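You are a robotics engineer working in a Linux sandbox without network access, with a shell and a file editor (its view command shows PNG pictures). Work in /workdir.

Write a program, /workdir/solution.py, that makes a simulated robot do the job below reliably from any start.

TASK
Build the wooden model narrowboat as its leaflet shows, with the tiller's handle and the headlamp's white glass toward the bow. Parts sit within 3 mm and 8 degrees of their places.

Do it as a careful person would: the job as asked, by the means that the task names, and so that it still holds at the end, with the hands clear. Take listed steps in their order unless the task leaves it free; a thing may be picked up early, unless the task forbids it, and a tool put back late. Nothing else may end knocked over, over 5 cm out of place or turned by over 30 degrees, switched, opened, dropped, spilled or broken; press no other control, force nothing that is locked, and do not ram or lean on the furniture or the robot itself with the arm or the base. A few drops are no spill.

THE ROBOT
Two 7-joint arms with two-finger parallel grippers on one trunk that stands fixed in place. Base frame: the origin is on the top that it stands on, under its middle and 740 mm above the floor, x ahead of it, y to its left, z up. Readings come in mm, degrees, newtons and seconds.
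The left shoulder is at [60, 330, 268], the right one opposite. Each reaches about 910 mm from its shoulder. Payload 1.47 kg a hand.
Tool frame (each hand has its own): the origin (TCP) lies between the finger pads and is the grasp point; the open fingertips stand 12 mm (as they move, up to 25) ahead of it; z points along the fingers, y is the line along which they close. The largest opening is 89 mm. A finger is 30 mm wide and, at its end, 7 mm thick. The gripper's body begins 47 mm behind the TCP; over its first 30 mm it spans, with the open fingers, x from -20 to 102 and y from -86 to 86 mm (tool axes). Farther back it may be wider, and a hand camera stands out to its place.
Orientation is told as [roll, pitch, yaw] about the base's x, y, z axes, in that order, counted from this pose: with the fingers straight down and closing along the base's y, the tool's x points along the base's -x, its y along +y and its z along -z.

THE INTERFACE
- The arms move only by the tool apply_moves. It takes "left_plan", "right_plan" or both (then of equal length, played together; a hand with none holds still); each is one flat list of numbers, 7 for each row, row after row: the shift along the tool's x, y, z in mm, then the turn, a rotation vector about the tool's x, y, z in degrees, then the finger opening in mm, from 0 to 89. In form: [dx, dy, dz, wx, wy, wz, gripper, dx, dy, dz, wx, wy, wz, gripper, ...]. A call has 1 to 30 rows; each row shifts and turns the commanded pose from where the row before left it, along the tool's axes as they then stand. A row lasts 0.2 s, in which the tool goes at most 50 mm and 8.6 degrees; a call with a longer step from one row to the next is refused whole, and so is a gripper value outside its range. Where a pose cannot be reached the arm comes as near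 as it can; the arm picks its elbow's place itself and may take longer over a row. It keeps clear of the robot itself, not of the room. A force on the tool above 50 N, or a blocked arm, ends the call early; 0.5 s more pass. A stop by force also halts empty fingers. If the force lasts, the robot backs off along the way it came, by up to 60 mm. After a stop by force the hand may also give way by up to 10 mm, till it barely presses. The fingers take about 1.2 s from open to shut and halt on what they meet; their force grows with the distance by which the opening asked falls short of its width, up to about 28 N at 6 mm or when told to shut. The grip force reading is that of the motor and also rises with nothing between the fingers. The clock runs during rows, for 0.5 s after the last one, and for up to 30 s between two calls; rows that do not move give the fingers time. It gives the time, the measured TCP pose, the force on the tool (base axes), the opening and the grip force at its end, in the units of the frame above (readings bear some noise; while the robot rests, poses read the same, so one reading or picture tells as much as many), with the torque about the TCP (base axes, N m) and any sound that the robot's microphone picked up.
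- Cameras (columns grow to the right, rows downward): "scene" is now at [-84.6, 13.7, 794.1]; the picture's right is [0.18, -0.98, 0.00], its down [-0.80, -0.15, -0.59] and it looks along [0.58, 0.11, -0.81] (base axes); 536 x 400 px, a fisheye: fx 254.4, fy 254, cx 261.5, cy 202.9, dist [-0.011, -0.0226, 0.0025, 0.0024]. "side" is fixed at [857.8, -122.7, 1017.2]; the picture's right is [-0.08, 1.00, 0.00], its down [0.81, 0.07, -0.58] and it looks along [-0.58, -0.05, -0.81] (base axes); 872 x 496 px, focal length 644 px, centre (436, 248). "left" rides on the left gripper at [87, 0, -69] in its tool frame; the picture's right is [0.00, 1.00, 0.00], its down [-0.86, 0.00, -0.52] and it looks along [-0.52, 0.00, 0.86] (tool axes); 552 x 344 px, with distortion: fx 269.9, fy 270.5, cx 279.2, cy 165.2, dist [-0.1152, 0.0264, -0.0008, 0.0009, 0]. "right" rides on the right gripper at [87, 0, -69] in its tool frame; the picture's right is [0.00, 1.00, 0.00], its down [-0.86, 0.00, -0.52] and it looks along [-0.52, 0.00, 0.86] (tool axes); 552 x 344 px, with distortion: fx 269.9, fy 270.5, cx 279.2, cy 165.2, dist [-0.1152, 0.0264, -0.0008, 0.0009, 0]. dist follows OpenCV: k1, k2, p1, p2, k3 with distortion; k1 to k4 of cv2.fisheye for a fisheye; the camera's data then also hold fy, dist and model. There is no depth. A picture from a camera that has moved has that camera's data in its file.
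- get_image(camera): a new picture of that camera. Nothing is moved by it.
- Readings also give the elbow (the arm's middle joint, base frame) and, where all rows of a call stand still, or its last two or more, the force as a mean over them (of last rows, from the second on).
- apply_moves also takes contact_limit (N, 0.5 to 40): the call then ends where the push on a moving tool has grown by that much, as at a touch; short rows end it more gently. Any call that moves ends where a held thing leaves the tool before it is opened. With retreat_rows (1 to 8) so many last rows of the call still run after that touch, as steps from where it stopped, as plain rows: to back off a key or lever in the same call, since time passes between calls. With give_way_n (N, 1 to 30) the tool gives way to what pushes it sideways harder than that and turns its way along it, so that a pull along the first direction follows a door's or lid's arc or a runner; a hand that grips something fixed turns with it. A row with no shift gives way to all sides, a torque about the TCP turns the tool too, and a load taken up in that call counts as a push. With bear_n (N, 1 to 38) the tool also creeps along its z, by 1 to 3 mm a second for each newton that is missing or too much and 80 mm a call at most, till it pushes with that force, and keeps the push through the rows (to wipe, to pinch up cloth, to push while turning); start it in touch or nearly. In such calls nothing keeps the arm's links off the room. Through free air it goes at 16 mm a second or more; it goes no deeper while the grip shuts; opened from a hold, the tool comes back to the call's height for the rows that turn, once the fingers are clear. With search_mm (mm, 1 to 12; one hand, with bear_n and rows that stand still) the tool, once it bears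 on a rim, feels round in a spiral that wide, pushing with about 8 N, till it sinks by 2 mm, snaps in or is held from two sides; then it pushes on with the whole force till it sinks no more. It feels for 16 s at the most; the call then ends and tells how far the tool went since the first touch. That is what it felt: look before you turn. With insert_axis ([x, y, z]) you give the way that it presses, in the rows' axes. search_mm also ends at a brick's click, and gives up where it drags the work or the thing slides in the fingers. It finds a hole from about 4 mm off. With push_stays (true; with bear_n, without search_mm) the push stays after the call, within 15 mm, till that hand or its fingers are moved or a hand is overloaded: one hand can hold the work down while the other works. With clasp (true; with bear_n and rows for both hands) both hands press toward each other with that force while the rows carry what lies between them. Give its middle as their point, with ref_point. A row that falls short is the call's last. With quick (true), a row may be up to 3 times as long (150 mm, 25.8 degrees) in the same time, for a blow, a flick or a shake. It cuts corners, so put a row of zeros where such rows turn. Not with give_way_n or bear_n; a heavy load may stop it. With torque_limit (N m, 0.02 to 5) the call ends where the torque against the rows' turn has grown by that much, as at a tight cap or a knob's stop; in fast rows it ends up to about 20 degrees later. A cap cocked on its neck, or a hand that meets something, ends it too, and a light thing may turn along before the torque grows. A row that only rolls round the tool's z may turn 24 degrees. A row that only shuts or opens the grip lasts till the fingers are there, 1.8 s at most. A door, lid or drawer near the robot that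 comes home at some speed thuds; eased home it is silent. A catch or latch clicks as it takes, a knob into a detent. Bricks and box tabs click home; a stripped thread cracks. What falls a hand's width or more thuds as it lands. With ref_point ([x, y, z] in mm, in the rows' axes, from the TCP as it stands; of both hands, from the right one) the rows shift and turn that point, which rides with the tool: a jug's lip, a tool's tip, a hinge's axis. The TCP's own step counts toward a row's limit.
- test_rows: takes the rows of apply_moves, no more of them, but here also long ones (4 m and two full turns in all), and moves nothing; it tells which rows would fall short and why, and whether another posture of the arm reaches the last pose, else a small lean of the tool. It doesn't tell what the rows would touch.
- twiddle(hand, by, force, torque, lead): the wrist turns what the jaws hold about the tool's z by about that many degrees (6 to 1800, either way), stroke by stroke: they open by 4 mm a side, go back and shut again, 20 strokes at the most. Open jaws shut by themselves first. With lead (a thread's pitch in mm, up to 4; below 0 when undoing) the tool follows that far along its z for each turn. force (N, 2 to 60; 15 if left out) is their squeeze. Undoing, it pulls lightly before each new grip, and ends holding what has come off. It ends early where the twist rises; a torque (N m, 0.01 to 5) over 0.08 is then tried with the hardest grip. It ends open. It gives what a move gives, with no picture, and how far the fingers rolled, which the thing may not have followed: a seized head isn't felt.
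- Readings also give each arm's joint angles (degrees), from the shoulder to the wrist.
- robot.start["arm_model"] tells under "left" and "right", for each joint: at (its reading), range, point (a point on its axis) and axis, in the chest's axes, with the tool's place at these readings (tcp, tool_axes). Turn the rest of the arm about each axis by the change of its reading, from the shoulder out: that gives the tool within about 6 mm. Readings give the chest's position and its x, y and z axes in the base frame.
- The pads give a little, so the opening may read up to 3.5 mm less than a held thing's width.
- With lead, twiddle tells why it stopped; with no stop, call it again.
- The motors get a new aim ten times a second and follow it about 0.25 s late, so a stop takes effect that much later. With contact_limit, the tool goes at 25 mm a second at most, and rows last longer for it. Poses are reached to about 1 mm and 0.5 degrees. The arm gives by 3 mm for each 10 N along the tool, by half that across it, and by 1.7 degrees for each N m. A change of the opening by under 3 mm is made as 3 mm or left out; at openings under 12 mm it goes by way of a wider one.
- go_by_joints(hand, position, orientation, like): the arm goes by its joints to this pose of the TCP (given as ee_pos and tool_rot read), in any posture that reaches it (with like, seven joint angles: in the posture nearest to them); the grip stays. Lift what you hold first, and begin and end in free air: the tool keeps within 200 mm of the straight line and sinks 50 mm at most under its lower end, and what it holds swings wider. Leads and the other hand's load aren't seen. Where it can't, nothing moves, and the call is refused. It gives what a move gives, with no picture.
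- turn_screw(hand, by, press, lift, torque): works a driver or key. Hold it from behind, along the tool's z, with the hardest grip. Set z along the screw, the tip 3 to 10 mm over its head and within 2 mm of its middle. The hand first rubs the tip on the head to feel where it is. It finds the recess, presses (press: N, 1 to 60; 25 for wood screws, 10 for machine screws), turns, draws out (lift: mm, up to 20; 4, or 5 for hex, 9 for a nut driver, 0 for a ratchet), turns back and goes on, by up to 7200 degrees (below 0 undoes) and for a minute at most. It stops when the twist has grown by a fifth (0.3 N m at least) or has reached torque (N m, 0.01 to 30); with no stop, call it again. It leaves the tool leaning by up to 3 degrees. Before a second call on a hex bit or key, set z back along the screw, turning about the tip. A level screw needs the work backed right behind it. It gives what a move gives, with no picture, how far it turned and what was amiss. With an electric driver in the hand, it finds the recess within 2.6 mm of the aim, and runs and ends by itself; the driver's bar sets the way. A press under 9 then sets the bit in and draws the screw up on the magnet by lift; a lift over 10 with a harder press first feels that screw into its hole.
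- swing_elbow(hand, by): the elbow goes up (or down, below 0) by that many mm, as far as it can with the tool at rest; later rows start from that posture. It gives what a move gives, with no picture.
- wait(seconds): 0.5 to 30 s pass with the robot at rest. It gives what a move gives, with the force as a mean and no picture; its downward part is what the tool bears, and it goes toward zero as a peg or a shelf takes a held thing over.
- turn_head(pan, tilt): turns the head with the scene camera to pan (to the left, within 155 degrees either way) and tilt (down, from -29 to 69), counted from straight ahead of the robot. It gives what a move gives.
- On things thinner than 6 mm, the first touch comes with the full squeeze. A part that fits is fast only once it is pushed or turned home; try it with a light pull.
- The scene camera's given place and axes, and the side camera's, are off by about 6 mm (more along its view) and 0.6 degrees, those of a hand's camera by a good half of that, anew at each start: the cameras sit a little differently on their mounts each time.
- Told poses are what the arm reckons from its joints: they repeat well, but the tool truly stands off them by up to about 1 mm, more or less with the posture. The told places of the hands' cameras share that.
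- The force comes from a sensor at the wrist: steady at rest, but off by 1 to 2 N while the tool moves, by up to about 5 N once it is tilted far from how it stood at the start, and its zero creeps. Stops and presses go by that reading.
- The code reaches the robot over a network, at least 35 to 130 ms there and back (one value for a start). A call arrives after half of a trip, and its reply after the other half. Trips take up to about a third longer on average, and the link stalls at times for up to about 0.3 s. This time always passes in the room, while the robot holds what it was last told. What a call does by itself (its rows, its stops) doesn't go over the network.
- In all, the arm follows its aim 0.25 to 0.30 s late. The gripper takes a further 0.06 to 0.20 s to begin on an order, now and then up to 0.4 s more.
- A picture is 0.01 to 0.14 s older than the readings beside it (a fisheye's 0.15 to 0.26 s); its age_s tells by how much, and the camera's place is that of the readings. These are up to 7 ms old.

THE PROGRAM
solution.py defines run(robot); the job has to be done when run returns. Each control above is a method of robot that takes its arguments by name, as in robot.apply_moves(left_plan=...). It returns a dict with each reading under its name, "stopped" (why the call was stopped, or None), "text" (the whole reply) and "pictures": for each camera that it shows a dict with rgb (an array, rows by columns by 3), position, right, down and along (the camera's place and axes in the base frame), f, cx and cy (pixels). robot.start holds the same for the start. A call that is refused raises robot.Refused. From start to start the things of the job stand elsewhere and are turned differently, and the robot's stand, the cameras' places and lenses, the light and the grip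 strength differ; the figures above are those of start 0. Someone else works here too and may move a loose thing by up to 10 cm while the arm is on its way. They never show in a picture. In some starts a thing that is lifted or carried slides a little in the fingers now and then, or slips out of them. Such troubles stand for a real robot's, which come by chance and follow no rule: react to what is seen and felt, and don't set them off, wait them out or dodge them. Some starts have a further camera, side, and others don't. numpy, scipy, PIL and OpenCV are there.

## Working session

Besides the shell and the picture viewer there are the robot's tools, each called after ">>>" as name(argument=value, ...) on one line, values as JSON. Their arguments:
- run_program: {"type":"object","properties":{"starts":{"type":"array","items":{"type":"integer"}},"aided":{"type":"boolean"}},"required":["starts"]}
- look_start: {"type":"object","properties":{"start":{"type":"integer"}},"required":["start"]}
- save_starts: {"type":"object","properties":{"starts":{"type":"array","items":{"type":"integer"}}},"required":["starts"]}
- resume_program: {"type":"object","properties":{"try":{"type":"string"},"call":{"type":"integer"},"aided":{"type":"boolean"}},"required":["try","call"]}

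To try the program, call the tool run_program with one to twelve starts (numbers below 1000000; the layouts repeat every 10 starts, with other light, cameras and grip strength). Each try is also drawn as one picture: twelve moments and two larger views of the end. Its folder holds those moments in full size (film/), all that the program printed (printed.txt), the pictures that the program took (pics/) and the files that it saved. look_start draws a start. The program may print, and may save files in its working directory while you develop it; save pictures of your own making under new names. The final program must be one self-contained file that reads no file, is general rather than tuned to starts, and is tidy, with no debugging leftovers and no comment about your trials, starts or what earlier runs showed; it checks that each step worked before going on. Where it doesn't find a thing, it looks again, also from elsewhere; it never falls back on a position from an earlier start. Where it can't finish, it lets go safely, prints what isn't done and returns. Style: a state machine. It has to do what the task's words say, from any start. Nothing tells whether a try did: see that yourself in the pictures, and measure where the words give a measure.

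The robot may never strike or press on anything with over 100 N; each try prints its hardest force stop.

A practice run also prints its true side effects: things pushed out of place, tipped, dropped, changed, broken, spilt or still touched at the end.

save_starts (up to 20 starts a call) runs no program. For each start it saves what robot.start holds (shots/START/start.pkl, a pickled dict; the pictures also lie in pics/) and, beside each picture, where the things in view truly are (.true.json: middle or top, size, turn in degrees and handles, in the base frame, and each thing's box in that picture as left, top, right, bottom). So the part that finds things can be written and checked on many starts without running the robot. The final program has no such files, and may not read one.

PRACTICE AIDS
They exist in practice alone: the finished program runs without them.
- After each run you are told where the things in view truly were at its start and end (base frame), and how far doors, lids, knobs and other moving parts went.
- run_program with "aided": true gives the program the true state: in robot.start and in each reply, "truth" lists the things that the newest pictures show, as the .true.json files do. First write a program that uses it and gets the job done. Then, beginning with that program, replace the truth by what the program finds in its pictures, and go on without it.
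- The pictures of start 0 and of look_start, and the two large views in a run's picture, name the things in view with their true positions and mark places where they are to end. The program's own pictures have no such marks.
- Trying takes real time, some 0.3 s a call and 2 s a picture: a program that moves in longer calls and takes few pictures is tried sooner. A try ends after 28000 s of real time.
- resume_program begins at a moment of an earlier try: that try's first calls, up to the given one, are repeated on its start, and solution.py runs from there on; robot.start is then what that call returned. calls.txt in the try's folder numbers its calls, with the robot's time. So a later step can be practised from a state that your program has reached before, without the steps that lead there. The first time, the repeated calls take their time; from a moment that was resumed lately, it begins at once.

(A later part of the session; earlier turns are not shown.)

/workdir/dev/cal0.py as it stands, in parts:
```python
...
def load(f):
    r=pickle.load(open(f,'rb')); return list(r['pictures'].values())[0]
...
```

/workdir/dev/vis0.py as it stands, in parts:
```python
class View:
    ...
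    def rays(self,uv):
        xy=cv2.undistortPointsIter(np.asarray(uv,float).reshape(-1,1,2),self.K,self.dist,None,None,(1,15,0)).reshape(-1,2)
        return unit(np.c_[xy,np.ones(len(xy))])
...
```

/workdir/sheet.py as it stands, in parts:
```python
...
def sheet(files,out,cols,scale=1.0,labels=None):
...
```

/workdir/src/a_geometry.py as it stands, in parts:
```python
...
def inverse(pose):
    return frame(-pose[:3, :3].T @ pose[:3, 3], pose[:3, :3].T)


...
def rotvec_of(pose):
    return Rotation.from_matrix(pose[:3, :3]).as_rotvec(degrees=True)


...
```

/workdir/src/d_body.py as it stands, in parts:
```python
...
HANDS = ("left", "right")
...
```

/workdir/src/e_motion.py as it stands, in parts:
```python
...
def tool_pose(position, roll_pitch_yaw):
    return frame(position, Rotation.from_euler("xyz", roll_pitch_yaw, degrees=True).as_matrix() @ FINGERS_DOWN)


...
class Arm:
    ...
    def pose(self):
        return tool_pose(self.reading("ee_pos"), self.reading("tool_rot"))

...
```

```bash
cd /workdir && cat src/d_body.py src/e_motion.py
```

```text
# ---------------------------------------------------------------- the robot's body

HANDS = ("left", "right")
WIDEST = 89.0
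PAD_HALF_WIDTH, PAD_LENGTH = 15.0, 38.0
CAMERA_PLACE, CAMERA_AXIS = np.array([87.0, 0, -69]), unit([-0.52, 0, 0.855])


def other(hand):
    return HANDS[hand == "left"]


def tip_reach(opening):
    """How far the fingertips stand ahead of the TCP: they swing on 55 mm links."""
    return np.sqrt(55.0 ** 2 - (opening / 2 - 9.0) ** 2) - 30.0


def slab(xs, ys, z):
    return [(xs[0], ys[0], z), (xs[1], ys[0], z), (xs[1], ys[1], z), (xs[0], ys[1], z)]


@functools.cache
def finger_solids(opening):
    gap, tip, solids = opening / 2, tip_reach(opening), []
    for side in (-1, 1):
        def out(a, b):
            return side * (gap + a), side * (gap + b)

        solids += [box((-15, 15), out(0, 7), (tip - 42, tip), BLACK),
                   box((-9, 9), out(0, 13.5), (tip - 42, tip - 10), BLACK),
                   Solid(slab((-16, 16), out(0, 17), tip - 39), slab((-16, 16), out(-8, 26), tip - 72), BLACK),
                   Solid(slab((-8, 8), out(5, 20), tip - 46), slab((-8, 8), out(5, 52), tip - 66), BLACK),
                   box((-8, 8), out(5, 52), (tip - 92, tip - 66), BLACK)]
    return solids


PALM_SOLIDS = [Solid(slab((-22, 22), (-53, 53), -47), slab((-38, 38), (-50, 50), -150), WHITE),
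               box((70, 106), (-15, 15), (-100, -58), BLACK), box((38, 85), (-7, 7), (-125, -85), BLACK)]


def surface_points(solids, step):
    """Points on the faces of four-cornered solids, about `step` apart."""
    points = []
    for solid in solids:
        low, high = solid.low, solid.high
        spans = np.linalg.norm([low[1] - low[0], low[3] - low[0], high[0] - low[0]], axis=1)
        shares = np.stack(np.meshgrid(*[np.linspace(0, 1, int(s / step) + 2) for s in spans]), -1).reshape(-1, 3)
        u, v, w = np.hsplit(shares[((shares == 0) | (shares == 1)).any(1)], 3)
        a, b = (ring[0] + u * (ring[1] - ring[0]) + v * (ring[3] - ring[0]) for ring in (low, high))
        points.append(a + w * (b - a))
    return np.vstack(points)


@functools.cache
def hand_points(opening, step=5.0):
    """Points on the fingers' blades and on the rest of the hand, in the tool frame."""
    solids = finger_solids(opening)
    blades = [s for i, s in enumerate(solids) if i % 5 < 2]
    links = [s for i, s in enumerate(solids) if i % 5 >= 2]
    return surface_points(blades, step), surface_points(links + PALM_SOLIDS, 2.6 * step)


def trunk_solids():
    """The arms' columns with their plugs, and the post that carries the head."""
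    solids = rod(50, 0, 70, GREY) + [box((-75, 70), (-45, 45), (70, 140), BLACK),
                                     box((-130, 20), (-35, 35), (140, 900), BLACK)]
    for y in (-330, 330):
        column = rod(64, 0, 14, WHITE) + rod(47, 14, 270, WHITE) + [box((-110, 0), (-30, 30), (0, 55), WHITE)]
        solids += moved(column, frame((60, y, 0)))
    return solids


class Chain:
    """Kinematics of one arm, and balls that fill its links."""

    UPPER_ARM, FOREARM, WRIST = slice(0, 7), slice(7, 18), slice(18, None)
    RADII = np.array([50.0] * 10 + [42] * 6 + [36] * 2 + [44] * 2 + [42] * 4)

    def __init__(self, start, hand):
        model, chest = start["arm_model"][hand], np.array(start["chest position"])
        self.zero, self.limits = np.array(model["at"]), np.array(model["range"])
        self.points, self.axes = np.array(model["point"]) + chest, unit(model["axis"])
        self.tool = frame(np.array(model["tcp"]) + chest, np.array(model["tool_axes"]).T)
        self.cross = np.array([np.cross(np.eye(3), axis) for axis in self.axes])
        self.seeds = np.random.default_rng(0).uniform(
            [-120, -60, -40, 50, -120, -40, -175], [120, 50, 40, 170, 120, 120, 175], (24, 7))

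    def forward(self, joints):
        """Tool poses, and each joint's point and axis, for rows of joint angles."""
        angles = np.radians(np.atleast_2d(joints) - self.zero)[:, :, None, None]
        turns = np.eye(3) + np.sin(angles) * self.cross + (1 - np.cos(angles)) * (self.cross @ self.cross)
        count = len(angles)
        rotation, shift = np.tile(np.eye(3), (count, 1, 1)), np.zeros((count, 3))
        points, axes = np.empty((2, count, 7, 3))
        for j in range(7):
            points[:, j], axes[:, j] = rotation @ self.points[j] + shift, rotation @ self.axes[j]
            rotation = rotation @ turns[:, j]
            shift = points[:, j] - rotation @ self.points[j]
        tools = np.tile(np.eye(4), (count, 1, 1))
        tools[:, :3, :3], tools[:, :3, 3] = rotation @ self.tool[:3, :3], rotation @ self.tool[:3, 3] + shift
        return tools, points, axes

    def solve(self, goal, seeds, elbow=None, rounds=30):
        """Postures at `goal` from each seed, and which of them are good; `elbow` draws joint 3."""
        joints = np.array(np.atleast_2d(seeds), float)
        for left in range(rounds, 0, -1):
            tools, points, axes = self.forward(joints)
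            turns = Rotation.from_matrix(goal[..., :3, :3] @ tools[:, :3, :3].transpose(0, 2, 1))
            miss = np.c_[(goal[..., :3, 3] - tools[:, :3, 3]) / 200, turns.as_rotvec()]
            rates = np.concatenate([np.cross(axes, tools[:, None, :3, 3] - points) / 200, axes], 2)
            back = rates @ np.linalg.inv(rates.transpose(0, 2, 1) @ rates + 1e-3 * np.eye(6))
            pull = np.zeros_like(joints)
            if elbow is not None and left > 6:
                pull[:, 2] = np.radians(elbow - joints[:, 2]) * 0.6
            step = pull + (back @ (miss - (pull[:, None] @ rates)[:, 0])[..., None])[..., 0]
            joints += np.degrees(step * np.minimum(1, 0.6 / (abs(step).max(1, keepdims=True) + 1e-9)))
            if elbow is not None:
                joints[:, ::2] = (joints[:, ::2] + 180) % 360 - 180
                joints[:, 3] = np.clip(joints[:, 3], 25, 190)
        return joints, (np.linalg.norm(miss, axis=1) < 4e-3) & (self.slack(joints) > 2.5)

    def slack(self, joints):
        return np.minimum(joints - self.limits[:, 0], self.limits[:, 1] - joints).min(-1)

    def awkwardness(self, joints):
        near_end = np.clip(18 - np.minimum(joints - self.limits[:, 0], self.limits[:, 1] - joints), 0, None)
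        return (0.5 * abs(joints[..., 2]) + 0.15 * abs(joints[..., 4]) + 4 * near_end.sum(-1)
                + 2 * np.clip(15 - abs(joints[..., 5]), 0, None) + 2 * np.clip(45 - joints[..., 3], 0, None))

    def balls(self, joints):
        """Tool poses and the centres of the balls, for rows of joint angles."""
        tools, p, a = self.forward(joints)
        shoulder, upper, elbow, wrist = p[:, 1], p[:, 2], p[:, 3], p[:, 4]
        along = unit(np.sign(((wrist - elbow) * a[:, 4]).sum(1))[:, None] * a[:, 4])
        back = [tools[:, :3, 3] - d * tools[:, :3, 2] for d in (160, 200, 240, 262)]
        centres = [shoulder + (upper - shoulder) * t for t in (0, 0.25, 0.5, 0.75, 1)]
        centres += [shoulder - a[:, 1] * 70, shoulder - a[:, 1] * 60 + (upper - shoulder) * 0.25]
        centres += [elbow + a[:, 3] * d for d in (0, 35, 70)]
        centres += [wrist - along * d for d in (290, 240, 190, 140, 95, 50)]
        centres += [wrist - along * d + a[:, 5] * e for d, e in ((120, 45), (65, 70))]
        centres += [wrist + a[:, 5] * d for d in (0, 60)] + back
        return tools, np.stack(centres, 1)


# ---------------------------------------------------------------- motion

FAR = 60.0  # clearances beyond this are not told apart


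class Trouble(Exception):
    """A step did not work out."""


def clearance(solids, points, limit=FAR):
    """Each point's distance from the table and the solids, up to `limit`."""
    spots = points.reshape(-1, 3)
    least = np.minimum(spots[:, 2], limit)
    low, high = spots.min(0) - limit, spots.max(0) + limit
    for solid in solids:
        if (solid.most > low).all() and (solid.least < high).all():
            near = np.flatnonzero(((spots > solid.least - limit) & (spots < solid.most + limit)).all(1))
            least[near] = np.minimum(least[near], solid.clearance(spots[near]))
    return least.reshape(points.shape[:-1])


def ball_gaps(a, radii_a, b, radii_b):
    """For each row, the least gap between balls a and balls b."""
    squares = (a * a).sum(-1)[:, :, None] + (b * b).sum(-1)[:, None] - 2 * a @ b.transpose(0, 2, 1)
    return (np.sqrt(np.maximum(squares, 0)) - np.reshape(radii_a, (-1, 1)) - radii_b).min((1, 2))


def tool_pose(position, roll_pitch_yaw):
    return frame(position, Rotation.from_euler("xyz", roll_pitch_yaw, degrees=True).as_matrix() @ FINGERS_DOWN)


def raised(pose, height):
    return frame(Z * height) @ pose


def between(a, b, share):
    return frame(a[:3, 3] + share * (b[:3, 3] - a[:3, 3]),
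                 (a @ turn(share * rotvec_of(inverse(a) @ b)))[:3, :3])


class Arm:
    """One arm: its readings, its straight moves, and its planned moves through the room."""

    def __init__(self, robot, hand, readings):
        self.robot, self.hand, self.readings = robot, hand, readings
        self.chain = Chain(robot.start, hand)
        self.trunk = trunk_solids()
        self.mate = None
        self.aim = self.pose
        self.grip = WIDEST
        self.load = np.zeros((0, 3))
        self.random = np.random.default_rng(1)

    def reading(self, name):
        return np.array(self.readings[f"{self.hand}_{name}"], float)

    @property
    def pose(self):
        return tool_pose(self.reading("ee_pos"), self.reading("tool_rot"))

    @property
    def joints(self):
        return self.reading("joint angles")

    @property
    def opening(self):
        return float(self.reading("opening"))

    def bulk(self):
        """Balls that fill the arm and its hand as they stand."""
        tools, centres = self.chain.balls(self.joints)
        hand = carry(tools[0], [(0, 45, -65), (0, -45, -65), (0, 35, -10), (0, -35, -10), (0, 0, -115), (85, 0, -80)])
        return np.vstack([centres[0], hand]), np.r_[Chain.RADII, 45, 45, 36, 36, 55, 30]

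    # -- what is possible

    def link_room(self, joints, solids, opening=None):
        """For rows of joint angles, the links' room from the things, and the arm's room from the robot."""
        tools, balls = self.chain.balls(joints)
        hand = np.vstack(hand_points(round(self.opening if opening is None else opening), 14.0))
        hand = hand @ tools[:, :3, :3].transpose(0, 2, 1) + tools[:, None, :3, 3]
        radii, upper, fore, wrist = Chain.RADII, Chain.UPPER_ARM, Chain.FOREARM, Chain.WRIST
        outer = slice(fore.start, None)
        mate, mate_radii = self.mate.bulk()
        gaps = [(clearance(solids + self.trunk, balls[:, outer], FAR + 50) - radii[outer]).min(1),
                clearance(self.trunk, hand).min(1) - 4,
                ball_gaps(balls, radii, mate[None], mate_radii) - 15,
                ball_gaps(hand, 0, mate[None], mate_radii) - 15,
                ball_gaps(balls[:, wrist], radii[wrist], balls[:, upper], radii[upper]) + 8,
                ball_gaps(hand, 0, balls[:, :wrist.start], radii[:wrist.start])]
        return np.min(gaps, axis=0)

    def room(self, joints, solids, opening=None, load=None):
        """For rows of joint angles, the room left round the whole arm and what it carries."""
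        tools = self.chain.forward(joints)[0]
        points = np.vstack([*hand_points(round(self.opening if opening is None else opening), 14.0),
                            self.load if load is None else load])
        points = points @ tools[:, :3, :3].transpose(0, 2, 1) + tools[:, None, :3, 3]
        return np.minimum(self.link_room(joints, solids, opening) + 8, clearance(solids + self.trunk, points).min(1))

    def postures(self, poses, solids, opening=None, near=None):
        """Good postures at the first of some poses from which the others are reached too, best first."""
        near = self.joints if near is None else near
        seeds = np.vstack([near, self.chain.seeds])
        for elbows in (np.zeros(len(seeds)), np.resize([50.0, -50.0, 25.0, -25.0], len(seeds))):
            first, good = self.chain.solve(poses[0], seeds, elbows)
            first = first[good]
            first = first[np.unique(np.round(first / 6), axis=0, return_index=True)[1]]
            joints, cost = first, 0.05 * abs(first - near).sum(1)
            for pose in poses:
                if not len(first):
                    break
                joints, good = self.chain.solve(pose, joints, rounds=6)
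                room = self.link_room(joints, solids, opening)
                good &= room > 5
                cost = cost + (self.chain.awkwardness(joints) + 2 * np.clip(25 - room, 0, None)) / len(poses)
                first, joints, cost = first[good], joints[good], cost[good]
            if len(first):
                return sorted(zip(cost, first), key=lambda pair: pair[0])
        return []

    def route(self, goal, solids):
        """Postures that lead clear of everything from the present one to `goal`, or None."""
        start = self.joints
        ends = self.room(np.array([start, goal]), solids)

        def free(a, b):
            steps = np.linspace(a, b, int((abs(b - a) * [1, 1, 0.7, 0.8, 0.5, 0.5, 0.3]).sum() / 3) + 2)
            need = np.min([np.full(len(steps), 22.0)] + [
                room - 1.5 + 0.5 * abs(steps - end).max(1) for room, end in zip(ends, (start, goal))], axis=0)
            return all((self.room(steps[k::3], solids) > need[k::3]).all() for k in range(min(3, len(steps))))

        if free(start, goal):
            return [goal]
        tools = self.chain.forward(np.array([start, goal]))[0]
        trees = [[start]], [[goal]]
        for height in (50, 110, 190):
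            lifted, good = self.chain.solve(raised(tools, height), [start, goal], rounds=10)
            for tree, posture, reached in zip(trees, lifted, good):
                if reached and free(tree[-1][-1], posture):
                    tree.append(tree[-1] + [posture])
            if free(trees[0][-1][-1], trees[1][-1][-1]):
                return trees[0][-1][1:] + trees[1][-1][::-1]
        for attempt in range(150):
            spread = np.array([25, 20, 12, 20, 30, 20, 40]) * (1 + attempt / 60)
            via = start + (goal - start) * self.random.random() + self.random.normal(0, spread)
            if self.chain.slack(via) < 5 or self.room(via, solids)[0] < 30:
                continue
            links = []
            for tree in trees:
                path = min(tree, key=lambda path: abs(path[-1] - via).sum())
                if free(path[-1], via):
                    tree.append(path + [via])
                    links.append(path)
            if len(links) == 2:
                return links[0][1:] + [via] + links[1][::-1]
        return None

    # -- moves

    def _call(self, control, **arguments):
        reply = control(**arguments)
        self.readings.update(reply)
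        return reply["stopped"]

    def rows_to(self, goal, pace):
        shift, rotvec = goal[:3, 3] - self.aim[:3, 3], rotvec_of(inverse(self.aim) @ goal)
        count = int(min(30, max(np.linalg.norm(shift) / pace, np.linalg.norm(rotvec) / 6) + 1))
        return [[*(between(self.aim, goal, k / count)[:3, :3].T @ shift / count), *(rotvec / count), self.grip]
                for k in range(count)]

    def play(self, rows, **options):
        plan = [float(number) for row in rows for number in row]
        return self._call(self.robot.apply_moves, **{f"{self.hand}_plan": plan}, **options)

    def slide(self, goal, pace=25.0, **options):
        """Goes straight to a pose. Returns why it stopped short, or None."""
        stopped = self.play(self.rows_to(goal, pace), **options)
        miss, twist = gap_between(goal, self.pose)
        self.aim = self.pose if stopped or miss > 4 or twist > 3 else goal
        return stopped or ("fell short" if miss > 4 or twist > 3 else None)

    def settle(self, goal, within=0.3, tries=4):
        """Works off what is left between the measured pose and `goal`."""
        for _ in range(tries):
            miss, twist = gap_between(goal, self.pose, (0, 0, 25))
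            if miss < within and twist < 0.4:
                break
            self.aim = between(goal, self.pose, 0.8)
            self.slide(goal)

        self.grip = float(np.clip(opening, 0, WIDEST))
        self.play([[0, 0, 0, 0, 0, 0, self.grip]])

    def _leg(self, goal, posture):
        angles = Rotation.from_matrix(goal[:3, :3] @ FINGERS_DOWN).as_euler("xyz", degrees=True)
        stopped = self._call(self.robot.go_by_joints, hand=self.hand, position=goal[:3, 3].tolist(),
                             orientation=angles.tolist(), like=posture.tolist())
        self.aim = self.pose if stopped else goal
        if stopped:
            raise Trouble(f"the {self.hand} arm was stopped on its way: {stopped}")

    def travel(self, goal, posture, solids):
        """Goes by the joints to `goal`, in about that posture. Returns whether there was a way."""
        posture = self.chain.solve(goal, posture, rounds=8)[0][0]
        route = self.route(posture, solids)
        if route is None:
            return False
        try:
            for end in route:
                start = self.joints
                count = int((abs(end - start) / [50, 50, 60, 60, 90, 70, 200]).max()) + 1
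                for step in np.linspace(start, end, count + 1)[1:]:
                    self._leg(goal if np.allclose(step, posture) else self.chain.forward(step)[0][0], step)
        except self.robot.Refused:
            return False
        return gap_between(goal, self.pose)[0] < 5

    def go(self, goal, solids):
        """Goes to a pose in the free, in any good posture."""
        return any(self.travel(goal, posture, solids) for _, posture in self.postures([goal], solids)[:3])


def camera_pose(target, distance, bearing, elevation):
    """The tool pose from which its camera looks down at `target`, seen just clear of the fingers."""
    tool = turn(Z * bearing) @ tool_pose((0, 0, 0), (0, elevation - 53.0, 0))
    sight = carry(turn(Z * bearing) @ turn(Y * elevation), X)
    return frame(target - distance * sight - carry(tool, CAMERA_PLACE)) @ tool
```

```bash
cd /workdir && cat dev/vis0.py dev/meas1.py dev/t5.py dev/cal0.py sheet.py
```

```text
class View:
    def __init__(self, picture, offset=np.zeros(6)):
        self.rgb = picture['rgb']
        axes = np.array([picture['right'], picture['down'], picture['along']]).T
        self.told = frame(picture['position'], Rotation.from_matrix(axes).as_matrix())
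        self.f=np.array([picture['f'], picture['fy']]); self.c=np.array([picture['cx'], picture['cy']]); self.dist=np.array(picture['dist'])
        self.K=np.array([[self.f[0],0,self.c[0]],[0,self.f[1],self.c[1]],[0,0,1]])
        self.pose=self.corrected(offset)
        self.smooth=cv2.GaussianBlur(self.rgb.astype('f4'),(0,0),0.6)
    def corrected(self,offset): return self.told@frame(offset[:3])@turn(offset[3:])
    def pixels(self,p):
        z=np.maximum(p[...,2],1); x=p[...,0]/z; y=p[...,1]/z; r=np.minimum(x*x+y*y,4); k1,k2,p1,p2,k3=self.dist
        g=1+r*(k1+r*(k2+r*k3))
        return np.stack([x*g+2*p1*x*y+p2*(r+2*x*x),y*g+p1*(r+2*y*y)+2*p2*x*y],-1)*self.f+self.c
    def rays(self,uv):
        xy=cv2.undistortPointsIter(np.asarray(uv,float).reshape(-1,1,2),self.K,self.dist,None,None,(1,15,0)).reshape(-1,2)
        return unit(np.c_[xy,np.ones(len(xy))])
    def inside(self,uv,m=0): return (uv>=m).all(-1)&(uv<=np.array(self.rgb.shape[1::-1])-1-m).all(-1)

def outline(view,shape,seen):
    eye=inverse(seen)[:3,3]; to=eye-shape.edge
    a=(to*shape.face_a).sum(1)>0; b=(to*shape.face_b).sum(1)>0
    k=np.flatnonzero((a!=b)|(a&b&((shape.face_a*shape.face_b).sum(1)<.8)))
    p=carry(seen,shape.edge[k]); uv=view.pixels(p); t=view.pixels(carry(seen,shape.edge[k]+.1*shape.tangent[k]))-uv
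    n=unit(t[:,::-1]*[1,-1]); ok=view.inside(uv,5)&(p[:,2]>20); k,p,uv,n=k[ok],p[ok],uv[ok],n[ok]
    if not len(k): return k,uv,n,None,None
    d=np.linalg.norm(p,axis=1)
    (da,pa,na),(db,pb,nb)=[cast(shape.solids,eye,view.rays(uv+s*.3*n)@seen[:3,:3]) for s in(-1,1)]
    ok=(np.minimum(da,db)>d-1.5)&(np.minimum(da,db)<d+3)&((pa!=pb)|((na*nb).sum(1)<.5))
    return k[ok],uv[ok],n[ok],pa[ok],pb[ok]
def find_edges(view,uv,n,reach):
    s=np.arange(-reach-1,reach+1.01,.5); g=(uv[:,None]+s[:,None]*n[:,None]).astype('f4')
    c=cv2.remap(view.smooth,g[...,0],g[...,1],cv2.INTER_CUBIC,borderMode=cv2.BORDER_REPLICATE)
    m=np.linalg.norm(c[:,2:]-c[:,:-2],axis=2); s=s[1:-1]
    pk=(m[:,1:-1]>m[:,:-2])&(m[:,1:-1]>=m[:,2:])
    sc=np.where(pk,np.sqrt(m[:,1:-1])*np.exp(-.5*(s[1:-1]/reach)**2),0); j=sc.argmax(1)+1; i=np.arange(len(j))
    a,b,c=m[i,j-1],m[i,j],m[i,j+1]
    return s[j]+.25*(a-c)/np.minimum(a-2*b+c,-1e-6),np.where(sc.max(1)>0,np.clip((b-4)/12,0,1),0)
import sys; sys.path[:0]=['/workdir','/workdir/dev']
for f in('src/a_geometry.py','src/b_kit.py','dev/vis0.py'): exec(open('/workdir/'+f).read())
from cal0 import load,ortho; from sheet import sheet
np.set_printoptions(suppress=True,linewidth=160,precision=2)
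def fit(pics,build,P,pose0,off0,reaches=(5,3,2,1.5,1.5),freeoff=True,paints=None,maskfingers=True,six=False):
    names=list(P); x=np.r_[off0,np.zeros(6),[P[k] for k in names]]; V=[View(p) for p in pics]; xs=x.copy()
    for reach in reaches:
        sh=build(dict(zip(names,x[12:]))); D=[]
        for i in range(len(names)):
            y=x[12:].copy(); y[i]+=1e-3; s2=build(dict(zip(names,y)))
            from scipy.spatial import cKDTree
            if len(s2.edge)==len(sh.edge): D.append((s2.edge-sh.edge)/1e-3)
            else: D.append((s2.edge[cKDTree(s2.edge).query(sh.edge)[1]]-sh.edge)/1e-3); D[-1][abs(D[-1]).max(1)>3]=0
        D=np.array(D).reshape(len(names),len(sh.edge),3); x0=x.copy(); M=[]
        for v in V:
            seen=inverse(v.corrected(x[:6]))@nudge(pose0,x[6:12]); k,uv,n,pa,pb=outline(v,sh,seen)
            if len(k)<5: continue
            ok=np.ones(len(k),bool)
            if maskfingers: ok&=~((uv[:,1]>195)&(abs(uv[:,0]-279)>80))
            if paints: ok&=np.isin(pa,paints)|np.isin(pb,paints)
            if ok.sum()<3: continue
            k,uv,n=k[ok],uv[ok],n[ok]; s,w=find_edges(v,uv,n,reach); M.append((v,k,uv+s[:,None]*n,n,w))
        sig=np.r_[np.array([5,5,5,1,1,1])*(1 if freeoff else 1e-4),([9]*6 if six else[9,9,1e-4,1e-4,1e-4,9]),[3]*len(names)]
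        def res(x):
            E=sh.edge+np.tensordot(x[12:]-x0[12:],D,1); T=nudge(pose0,x[6:12])
            return np.concatenate([((v.pixels(carry(inverse(v.corrected(x[:6]))@T,E[k]))-t)*n).sum(1)*w for v,k,t,n,w in M]+[.3*(x-xs)/sig])
        r=least_squares(res,x,loss='cauchy',f_scale=reach/4,x_scale=sig); x=r.x
    print('off',x[:6],'pose',nudge(pose0,x[6:12])[:3,3],rotvec_of(nudge(pose0,x[6:12])),'med',np.median(abs(r.fun)).round(3),len(r.fun))
    print({k:round(float(a),2) for k,a in zip(names,x[12:])})
    return x[:6],nudge(pose0,x[6:12]),build(dict(zip(names,x[12:])))
def draw(p,sh,T,off,scale=3,crop=True,size=None):
    v=View(p,off); k,uv,n,_,_=outline(v,sh,inverse(v.pose)@T)
    im=cv2.resize(v.rgb[:,:,::-1],None,fx=scale,fy=scale,interpolation=cv2.INTER_CUBIC)
    for u in uv: cv2.circle(im,tuple((((u+.5)*scale-.5)*8).astype(int)),6,(0,255,0),-1,cv2.LINE_AA,3)
    if crop and len(uv):
        a=np.maximum((uv.min(0)-8)*scale,0).astype(int); b=((uv.max(0)+8)*scale).astype(int); im=im[a[1]:b[1],a[0]:b[0]]
    return im[::-1,::-1]
def hull(P):
    h=P['h']; o=mirrored([(P['x0'],P['y0']),(P['x1'],P['y1']),(P['x2'],P['w']),(P['x3'],P['w']),(P['x4'],P['y4']),(P['x5'],P['y5']),(P['x6'],P['y6'])])
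    S=[block(P['L'],P['W'],0,P['bh'],WALNUT),prism(o,P['bh'],h-.1,BLACK),prism(o,h-.1,h,GREY),block(P['q'],P['q'],h,h+INK,BLACK,P['t']),block(P['q'],P['q'],h,h+INK,BLACK,P['l']),block(P['sl'],P['sw'],h,h+INK,BLACK,P['s'])]
    for i in range(6): S+=lathe([(P['r'],h),(P['r'],h+P['ph']-1),(P['r']-.7,h+P['ph'])],PINE,P[f'p{i}'],12)
    return Shape(S,4)
def roof(P):
    t=P['t']; S=[block(P['L'],P['W'],0,t,CREAM)]+[box((-P['rl'],P['rl']),(s*P['ra'],s*P['rb']),(t,t+P['rh']),RED) for s in(1,-1)]+rod(P['br'],t,t+P['bh'],PINE,P['b'])
    for i in range(6): S+=rod(P['r'],t,t+INK,BLACK,P[f'p{i}'],12)
    return Shape(moved(S,frame((0,0,12))),4)
HP=dict(h=43,x0=-190,y0=12,x1=-183,y1=25,x2=-165.5,w=34,x3=110,x4=140,y4=28.5,x5=169,y5=17,x6=191,y6=2,L=420,W=100,bh=12,q=6.6,t=-172,l=162,s=124.5,sl=6.6,sw=24.6,r=3,ph=8,p0=-130.5,p1=-81,p2=-58,p3=-28.5,p4=-5,p5=88.5)
RP=dict(t=8,L=245,W=58,rl=118,ra=24,rb=28,rh=3,br=8,bh=9,b=22,r=3.3,p0=-105,p1=-85,p2=-55,p3=-15,p4=60,p5=100)
if __name__=='__main__':
    A=[load(f'runs/004_start0/L{k}.pkl') for k in range(19)]
    off,T,sh=fit(A[:13]+A[17:],hull,HP,flat(210.4,-71.5,-77),np.load('dev/offL0.npy'),(6,4,3,2,1.5,1.5)); np.save('dev/offL0b.npy',off)
    ims=[draw(A[1],sh,T,off,2),ortho(A[13],(368,-77),-82,20,270,80,4,off)[:,:,::-1]]
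    B=[load(f'runs/006_start4/R{k}.pkl') for k in range(11,20)]
    off,T,sh=fit(B[:8],hull,HP,flat(256,29,-90),np.zeros(6),(8,6,4,3,2,1.5,1.5)); np.save('dev/offR4.npy',off)
    ims.append(draw(B[3],sh,T,off,2))
    sheet(ims,'v/a.png',1)

import pickle,time
def run(robot):
    rd=dict(robot.start); A={h:Arm(robot,h,rd) for h in HANDS}
    for h in HANDS: A[h].mate=A[other(h)]
    W=[box((420,900),(-420,420),(0,275),GREY),box((620,1200),(-420,420),(0,600),GREY),box((0,900),(-700,700),(0,45),GREY)]
    out=[]
    def pic(h,tag):
        r=robot.get_image(camera=h); out.append(dict(tag=tag,hand=h,pic=r['pictures'][h],truth=r.get('truth'),rd={k:v for k,v in rd.items() if k not in('pictures','truth','text')})); return r.get('truth')
    for h in HANDS:
        a=A[h]; p=a.pose; a.slide(frame((min(p[0,3],380),p[1,3],max(p[2,3],330)),p[:3,:3]))
    def park(h):
        s=1 if h=='left' else -1
        print('park',A[h].go(tool_pose((150,s*650,330),(0,0,s*-90+180)),W))
    def look(h,t,d,bs,e,tag):
        a=A[h]; t0=time.time(); c=[]
        for b in bs:
            g=camera_pose(np.array(t,float),d,b,e); ps=a.postures([g],W)
            if ps and a.room(ps[0][1],W)[0]>15: c.append((ps[0][0],b,g,ps[0][1]))
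        t1=time.time()
        for cost,b,g,q in sorted(c,key=lambda x:x[0]):
            ok=a.travel(g,q,W); pass
            if ok: robot.wait(seconds=.5); return pic(h,tag)
        print('NONE',h,t,bs)
    park('right'); truth={}
    for h,s in(('left',1),('right',-1)):
        for t,bs,e in(((400,s*130,0),(0,s*-30),70),((430,s*430,0),(0,30,-30),75),((110,s*500,0),(180,150,-150,120,-120),65),((130,s*130,0),(180,150,-150),70)):
            for x in look(h,t,400,bs,e,'survey') or []: truth[x['name'],x['centre'][0]//30]=x
        hull=[v for k,v in truth.items() if k[0]=='model hull'][0]; H=flat(*hull['centre'][:2],hull['yaw'])
        for x,d,b,e in((-130,190,0,80),(-130,170,-90*s,50),(130,190,0,45),(130,170,90*s,60),(0,260,180,65)):
            look(h,carry(H,(x,0,42)),d,(b,b+25,b-25),e,'calib')
        if h=='right':
            for k,v in truth.items():
                if v['size'][0]<60 and 'relay' not in k[0] and 'fuse' not in k[0] and v['centre'][1]<0:
                    look(h,v['centre'],180,range(0,360,60),70,'close')
        park(h)
    pickle.dump(out,open('survey.pkl','wb'))
_leg0=Arm._leg
def _leg(self,goal,posture):
    try: _leg0(self,goal,posture)
    except self.robot.Refused as e:
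        print('REF',self.hand,e,self.joints,posture.round(1),goal[:3,3].round(),self.pose[:3,3].round()); raise
Arm._leg=_leg
import pickle,glob,sys,numpy as np,cv2
from scipy.spatial.transform import Rotation as Rot
from scipy.optimize import least_squares
def load(f):
    r=pickle.load(open(f,'rb')); return list(r['pictures'].values())[0]
def camRt(p,off=None):
    R=np.array([p['right'],p['down'],p['along']]).T; U,_,V=np.linalg.svd(R); R=U@V; t=np.array(p['position'],float)
    if off is not None: t=t+R@off[:3]; R=R@Rot.from_rotvec(off[3:],degrees=True).as_matrix()
    return R,t
def Kmat(p): return np.array([[p['f'],0,p['cx']],[0,p['fy'],p['cy']],[0,0,1]])
def und(p,uv): return cv2.undistortPointsIter(np.array(uv,float).reshape(-1,1,2),Kmat(p),np.array(p['dist'],float),None,None,(3,30,1e-7)).reshape(-1,2)
def proj(p,X,off=None):
    R,t=camRt(p,off); return cv2.projectPoints(((np.array(X,float).reshape(-1,3)-t)@R),np.zeros(3),np.zeros(3),Kmat(p),np.array(p['dist'],float))[0].reshape(-1,2)
def ortho(p,c,yaw,z,W,H,s,off=None):
    u,v=np.meshgrid((np.arange(int(W*s))-W*s/2)/s,(np.arange(int(H*s))-H*s/2)/s)
    a=np.radians(yaw); X=np.stack([c[0]+u*np.cos(a)+v*np.sin(a),c[1]+u*np.sin(a)-v*np.cos(a),0*u+z],-1).reshape(-1,3)
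    R,t=camRt(p,off); C=(X-t)@R; bad=(C[:,2]<10)|(np.hypot(C[:,0],C[:,1])>1.7*C[:,2])
    uv=proj(p,X,off); uv[bad]=-10; uv=uv.reshape(u.shape+(2,)).astype('f4')
    return cv2.remap(p['rgb'],uv[...,0],uv[...,1],cv2.INTER_CUBIC)
def calib(P,x0=np.zeros(6),verbose=True):
    sift=cv2.SIFT_create(contrastThreshold=0.02); F=[]
    for p in P:
        g=cv2.cvtColor(p['rgb'],cv2.COLOR_RGB2GRAY); m=np.ones_like(g); m[200:]=0
        k,d=sift.detectAndCompute(g,m); F.append((und(p,[q.pt for q in k]),d))
    M=[]
    for i in range(len(P)):
        for j in range(i):
            m=cv2.BFMatcher().knnMatch(F[i][1],F[j][1],k=2); m=[a for a,b in m if a.distance<0.7*b.distance]
            if len(m)>2 and np.linalg.norm(P[i]['position']-P[j]['position'])>30: M.append((i,j,F[i][0][[a.queryIdx for a in m]],F[j][0][[a.trainIdx for a in m]]))
    def res(o):
        C=[camRt(p,o) for p in P]; out=[]
        for i,j,a,b in M:
            ra=np.c_[a,np.ones(len(a))]@C[i][0].T; rb=np.c_[b,np.ones(len(a))]@C[j][0].T; t=C[i][1]-C[j][1]
            na=np.cross(t,ra); nb=np.cross(t,rb)
            out.append(270*(na*rb).sum(1)/np.sqrt((na**2).sum(1)+(nb**2).sum(1)))
        return np.concatenate(out)
    r=least_squares(res,x0,loss='cauchy',f_scale=2); r=least_squares(res,r.x,loss='cauchy',f_scale=.5)
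    if verbose: print(r.x.round(2),len(r.fun),np.median(abs(r.fun)))
    return r.x
if __name__=='__main__':
    P=[load(f'runs/004_start0/L{k}.pkl') for k in range(30)]
    o=calib(P); calib(P[::2]); calib(P[1::2]); np.save('dev/offL0.npy',o)
    ims=[ortho(P[k],(210,-70),-77,43,440,110,3,o) for k in (0,3,9,12,18)]
    cv2.imwrite('v/a.png',np.vstack(ims)[:,:,::-1])
import sys, cv2, numpy as np
def sheet(files,out,cols,scale=1.0,labels=None):
    ims=[cv2.imread(f) if isinstance(f,str) else f for f in files]
    h=max(i.shape[0] for i in ims); w=max(i.shape[1] for i in ims)
    rows=(len(ims)+cols-1)//cols
    S=np.zeros((rows*h,cols*w,3),np.uint8)
    for k,i in enumerate(ims):
        i=i.copy()
        lab=labels[k] if labels else (files[k][-28:] if isinstance(files[k],str) else '')
        cv2.putText(i,lab,(4,14),0,0.45,(0,255,255),1)
        S[k//cols*h:k//cols*h+i.shape[0],k%cols*w:k%cols*w+i.shape[1]]=i
    if scale!=1: S=cv2.resize(S,None,fx=scale,fy=scale,interpolation=cv2.INTER_CUBIC if scale>1 else cv2.INTER_AREA)
    cv2.imwrite(out,S)
if __name__=='__main__':
    sheet(sys.argv[4:],sys.argv[1],int(sys.argv[2]),float(sys.argv[3]))
```

```bash
cd /workdir && ls runs runs/008_start10 | head -60; python3 - <<'E'
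import pickle,numpy as np,cv2
from sheet import sheet
S=pickle.load(open('runs/008_start15/survey.pkl','rb'))
print([(s['tag'],s['hand']) for s in S])
print(S[0]['pic'].keys()); print(S[0]['truth'])
ims=[s['pic']['rgb'][::-1,::-1,::-1] for s in S if s['tag']=='survey']
sheet(ims,'v/a.png',3,1.0)
E
```

```text
runs:
002_start1
003_start0
004_start0
005_start0
006_start4
007_start6
008_start10
008_start11
008_start12
008_start13
008_start14
008_start15
008_start16
008_start17
008_start18
008_start19

runs/008_start10:
calls.txt
film
film.png
pics
printed.txt
solution.py
survey.pkl
[('survey', 'left'), ('survey', 'left'), ('survey', 'left'), ('survey', 'left'), ('calib', 'left'), ('calib', 'left'), ('calib', 'left'), ('calib', 'left'), ('calib', 'left'), ('survey', 'right'), ('survey', 'right'), ('survey', 'right'), ('survey', 'right'), ('calib', 'right'), ('calib', 'right'), ('calib', 'right'), ('calib', 'right'), ('calib', 'right'), ('close', 'right'), ('close', 'right'), ('close', 'right')]
dict_keys(['position', 'right', 'down', 'along', 'f', 'cx', 'cy', 'fy', 'dist', 'model', 'age_s', 'rgb'])
[{'name': 'model hull', 'centre': [245.0, 113.0, 26.0], 'size': [420.0, 100.0, 51.0], 'yaw': -93.0, 'tilt': 0, 'foot_top_z': [0.0, 51.0]}, {'name': 'red cabin', 'centre': [405.0, 516.0, 21.0], 'size': [70.0, 56.0, 42.0], 'yaw': 45.0, 'tilt': 0, 'foot_top_z': [0.0, 42.0]}, {'name': 'blue cabin', 'centre': [354.0, 367.0, 17.0], 'size': [50.0, 56.0, 34.0], 'yaw': -3.0, 'tilt': 0, 'foot_top_z': [0.0, 34.0]}, {'name': 'green cabin', 'centre': [204.0, 464.0, 21.0], 'size': [119.0, 56.0, 42.0], 'yaw': -147.0, 'tilt': 0, 'foot_top_z': [0.0, 42.0]}, {'name': 'cabin roof', 'centre': [379.0, 137.0, 21.0], 'size': [245.0, 58.0, 17.0], 'yaw': -87.0, 'tilt': 0, 'foot_top_z': [12.0, 29.0]}, {'name':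 'model chimney', 'centre': [438.0, -181.0, 7.0], 'size': [14.0, 14.0, 44.0], 'yaw': -54.0, 'tilt': 90, 'foot_top_z': [-1.0, 15.0]}, {'name': 'model water can', 'centre': [84.0, -128.0, 10.0], 'size': [21.0, 21.0, 34.0], 'yaw': 81.0, 'tilt': 92, 'foot_top_z': [-2.0, 23.0]}, {'name': 'mushroom vent', 'centre': [497.0, -288.0, 12.0], 'size': [20.0, 20.0, 23.0], 'yaw': 9.0, 'tilt': 0, 'foot_top_z': [0.0, 23.0]}, {'name': 'model life ring', 'centre': [241.0, -182.0, 21.0], 'size': [33.0, 33.0, 9.0], 'yaw': -177.0, 'tilt': 0, 'foot_top_z': [16.0, 25.0]}, {'name': 'model tiller', 'centre': [522.0, -153.0, 6.0], 'size': [34.0, 12.0, 59.0], 'yaw': 47.0, 'tilt': 90, 'foot_top_z': [0.0, 12.0]}, {'name': 'bow board', 'centre': [255.0, -303.0, 32.0], 'size': [8.0, 52.0, 49.0], 'yaw': -90.0, 'tilt': 0, 'foot_top_z': [7.0, 56.0]}, {'name': 'model headlamp', 'centre': [384.0, -52.0, 18.0], 'size': [15.0, 16.0, 36.0], 'yaw': -93.0, 'tilt': 0, 'foot_top_z': [0.0, 36.0]}, {'name': 'model boat leaflet', 'centre': [528.0, 140.0, 133.0], 'size': [420.0, 193.0, 265.0], 'yaw': -89.0, 'tilt': 0, 'foot_top_z': [0.0, 265.0]}, {'name': 'roof rest', 'centre': [379.0, 137.0, 6.0], 'size': [162.0, 60.0, 12.0], 'yaw': -87.0, 'tilt': 0, 'foot_top_z': [0.0, 12.0]}]
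```

View /workdir/v/a.png

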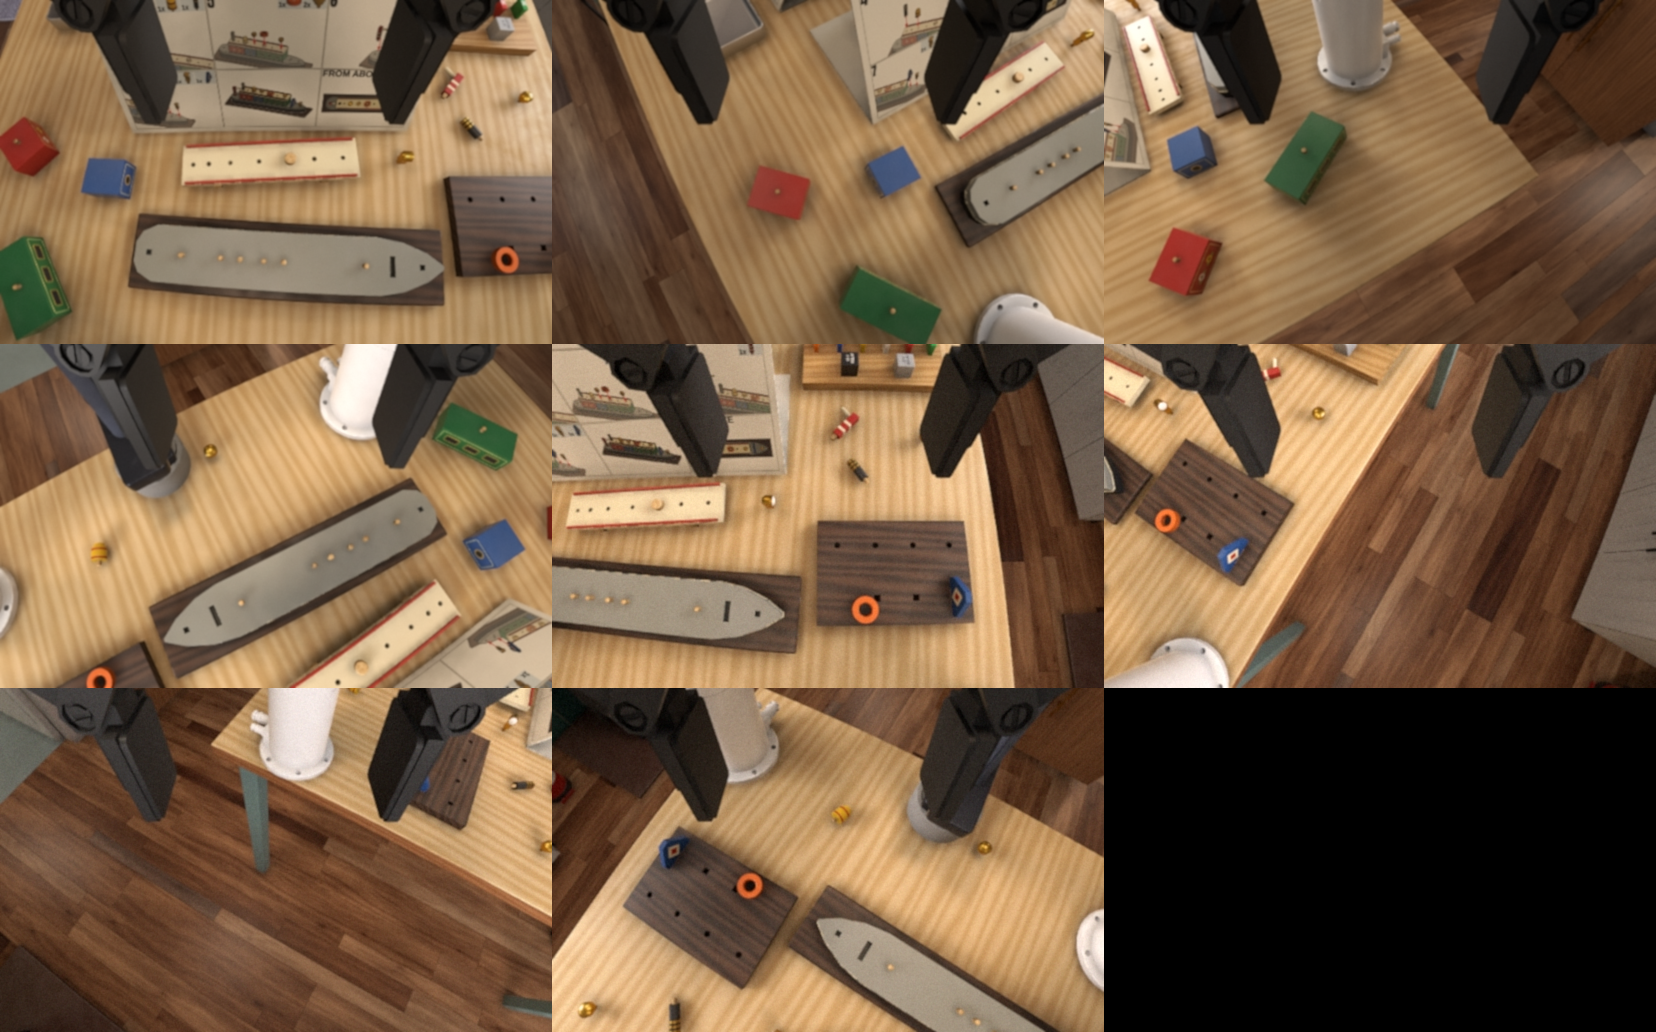

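View /workdir/start0/pics/000_side.png

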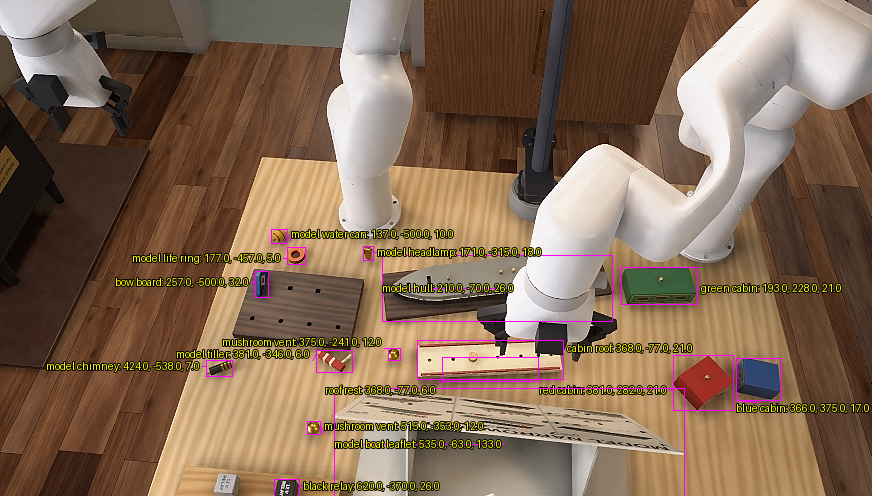

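```bash
cd /workdir && python3 - <<'E'
import pickle,numpy as np,cv2
for f in('src/a_geometry.py','src/b_kit.py','src/d_body.py','src/e_motion.py','dev/vis0.py'): exec(open(f).read())
np.set_printoptions(suppress=True,linewidth=170,precision=4)
S=pickle.load(open('runs/008_start15/survey.pkl','rb'))
p=S[0]['pic']; print({k:v for k,v in p.items() if k!='rgb'}); print(S[0]['rd']['left_ee_pos'],S[0]['rd']['left_tool_rot'])
for st in (10,12,15,17):
    S=pickle.load(open(f'runs/008_start{st}/survey.pkl','rb'))
    for h in HANDS:
        L=[];M=[]
        for s in S:
            if s['hand']!=h: continue
            v=View(s['pic']); T=tool_pose(s['rd'][h+'_ee_pos'],s['rd'][h+'_tool_rot']); C=inverse(T)@v.told; L.append(np.r_[C[:3,3],rotvec_of(C)])
            uv=np.mgrid[0:552:6,0:190:6].reshape(2,-1).T; r=v.rays(uv)@v.pose[:3,:3].T; P=v.pose[:3,3]+r*(-v.pose[2,3]/r[:,2:])
            ok=(P[:,0]>0)&(P[:,0]<420)&(abs(P[:,1])<390)&(r[:,2]<0); c=v.rgb[uv[ok,1],uv[ok,0]].astype(float)
            c=c[(c[:,0]>1.3*c[:,2])&(c[:,0]>90)&(c[:,0]<1.45*c[:,1])]
            M.append(np.median(c,0).astype(int).tolist() if len(c)>50 else None)
        print(st,h,np.mean(L,0),np.std(L,0)); print('   ',M[:10])
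E
```

```text
{'position': array([263.2, 130.1, 375.3]), 'right': array([-0.0007,  1.    ,  0.0014]), 'down': array([0.9686, 0.0003, 0.2489]), 'along': array([ 0.2489,  0.0015, -0.9686]), 'f': 269.9, 'cx': 279.2, 'cy': 165.2, 'fy': 270.5, 'dist': array([-0.1152,  0.0264, -0.0008,  0.0009,  0.    ]), 'model': 'radial', 'age_s': 0.041}
[326.1, 129.5, 283.7] [0.2, 16.9, 0.1]
10 left [ 86.7213   0.0246 -69.1841 -24.4564 -24.4116  87.6255] [0.2509 0.5243 0.2293 0.0754 0.0425 0.1714]
    [[210, 170, 115], [164, 133, 91], None, [190, 154, 107], [183, 148, 101], [168, 136, 93], [175, 144, 101], [204, 167, 114], [166, 136, 94]]
10 right [ 86.8391   0.0591 -69.8677 -24.47   -24.3759  87.5444] [0.5096 0.5504 0.233  0.0967 0.1477 0.0737]
    [[205, 164, 111], [187, 151, 102], None, [180, 145, 99], [178, 144, 98], [161, 129, 87], [183, 149, 104], [200, 161, 110], [179, 144, 99], [101, 76, 59]]
12 left [ 86.724   -0.0187 -69.0971 -24.4565 -24.4036  87.5232] [0.4192 0.4431 0.1589 0.0659 0.0864 0.0836]
    [[152, 127, 87], [156, 132, 91], None, [161, 135, 95], [180, 150, 104], [166, 140, 96], [172, 147, 105], [170, 144, 100], [159, 135, 95]]
12 right [ 86.8647  -0.205  -69.9102 -24.4344 -24.4088  87.4933] [0.3191 0.5441 0.3306 0.1123 0.1104 0.1034]
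    [[196, 162, 112], [187, 155, 106], None, [204, 169, 118], [202, 169, 118], [203, 171, 121], [202, 171, 122], [215, 180, 127], [212, 178, 126], [195, 162, 112]]
15 left [ 86.8364   0.1373 -69.3082 -24.415  -24.4834  87.5855] [0.3779 0.4811 0.2272 0.0696 0.1447 0.1334]
    [[172, 136, 91], [164, 130, 89], None, [200, 160, 108], [174, 138, 94], [139, 108, 72], [182, 143, 95], [179, 143, 96], [169, 135, 92]]
15 right [ 86.8472  -0.1156 -69.8273 -24.4109 -24.4511  87.5613] [0.314  0.5753 0.2509 0.0668 0.0875 0.0718]
    [[193, 151, 101], [202, 160, 108], None, [203, 159, 108], [204, 160, 109], [205, 163, 112], [197, 154, 103], [200, 157, 107], [182, 144, 101], [192, 151, 101]]
17 left [ 86.7441  -0.0664 -69.4221 -24.412  -24.4157  87.6054] [0.2762 0.3634 0.242  0.0591 0.0777 0.0905]
    [[174, 134, 95], [170, 126, 87], None, [148, 117, 80], [171, 130, 88], [152, 114, 76], [178, 133, 87], [192, 143, 94], [169, 134, 94]]
17 right [ 86.8501  -0.1009 -69.7816 -24.4492 -24.4321  87.5938] [0.4833 0.3429 0.3002 0.0791 0.0841 0.1028]
    [[203, 165, 116], [188, 153, 107], None, [203, 166, 117], [191, 156, 110], [190, 155, 109], [186, 153, 110], [195, 161, 114], [191, 157, 112], [209, 171, 121]]
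```

```bash
cd /workdir && python3 - <<'E'
import pickle,numpy as np,cv2
from sheet import sheet
ims=[]
for st in range(10,20):
    S=pickle.load(open(f'runs/008_start{st}/survey.pkl','rb'))
    ims.append([s['pic']['rgb'][::-1,::-1,::-1] for s in S if s['tag']=='survey' and s['hand']=='right'][0])
S=pickle.load(open(f'shots/3/start.pkl','rb')); ims.append(S['pictures']['scene']['rgb'][30:374,:,::-1])
S=pickle.load(open(f'shots/7/start.pkl','rb')); ims.append(S['pictures']['scene']['rgb'][30:374,:,::-1])
sheet(ims,'v/a.png',3,1.0,[str(i) for i in range(10,22)])
E
```

```text
(no output)
```

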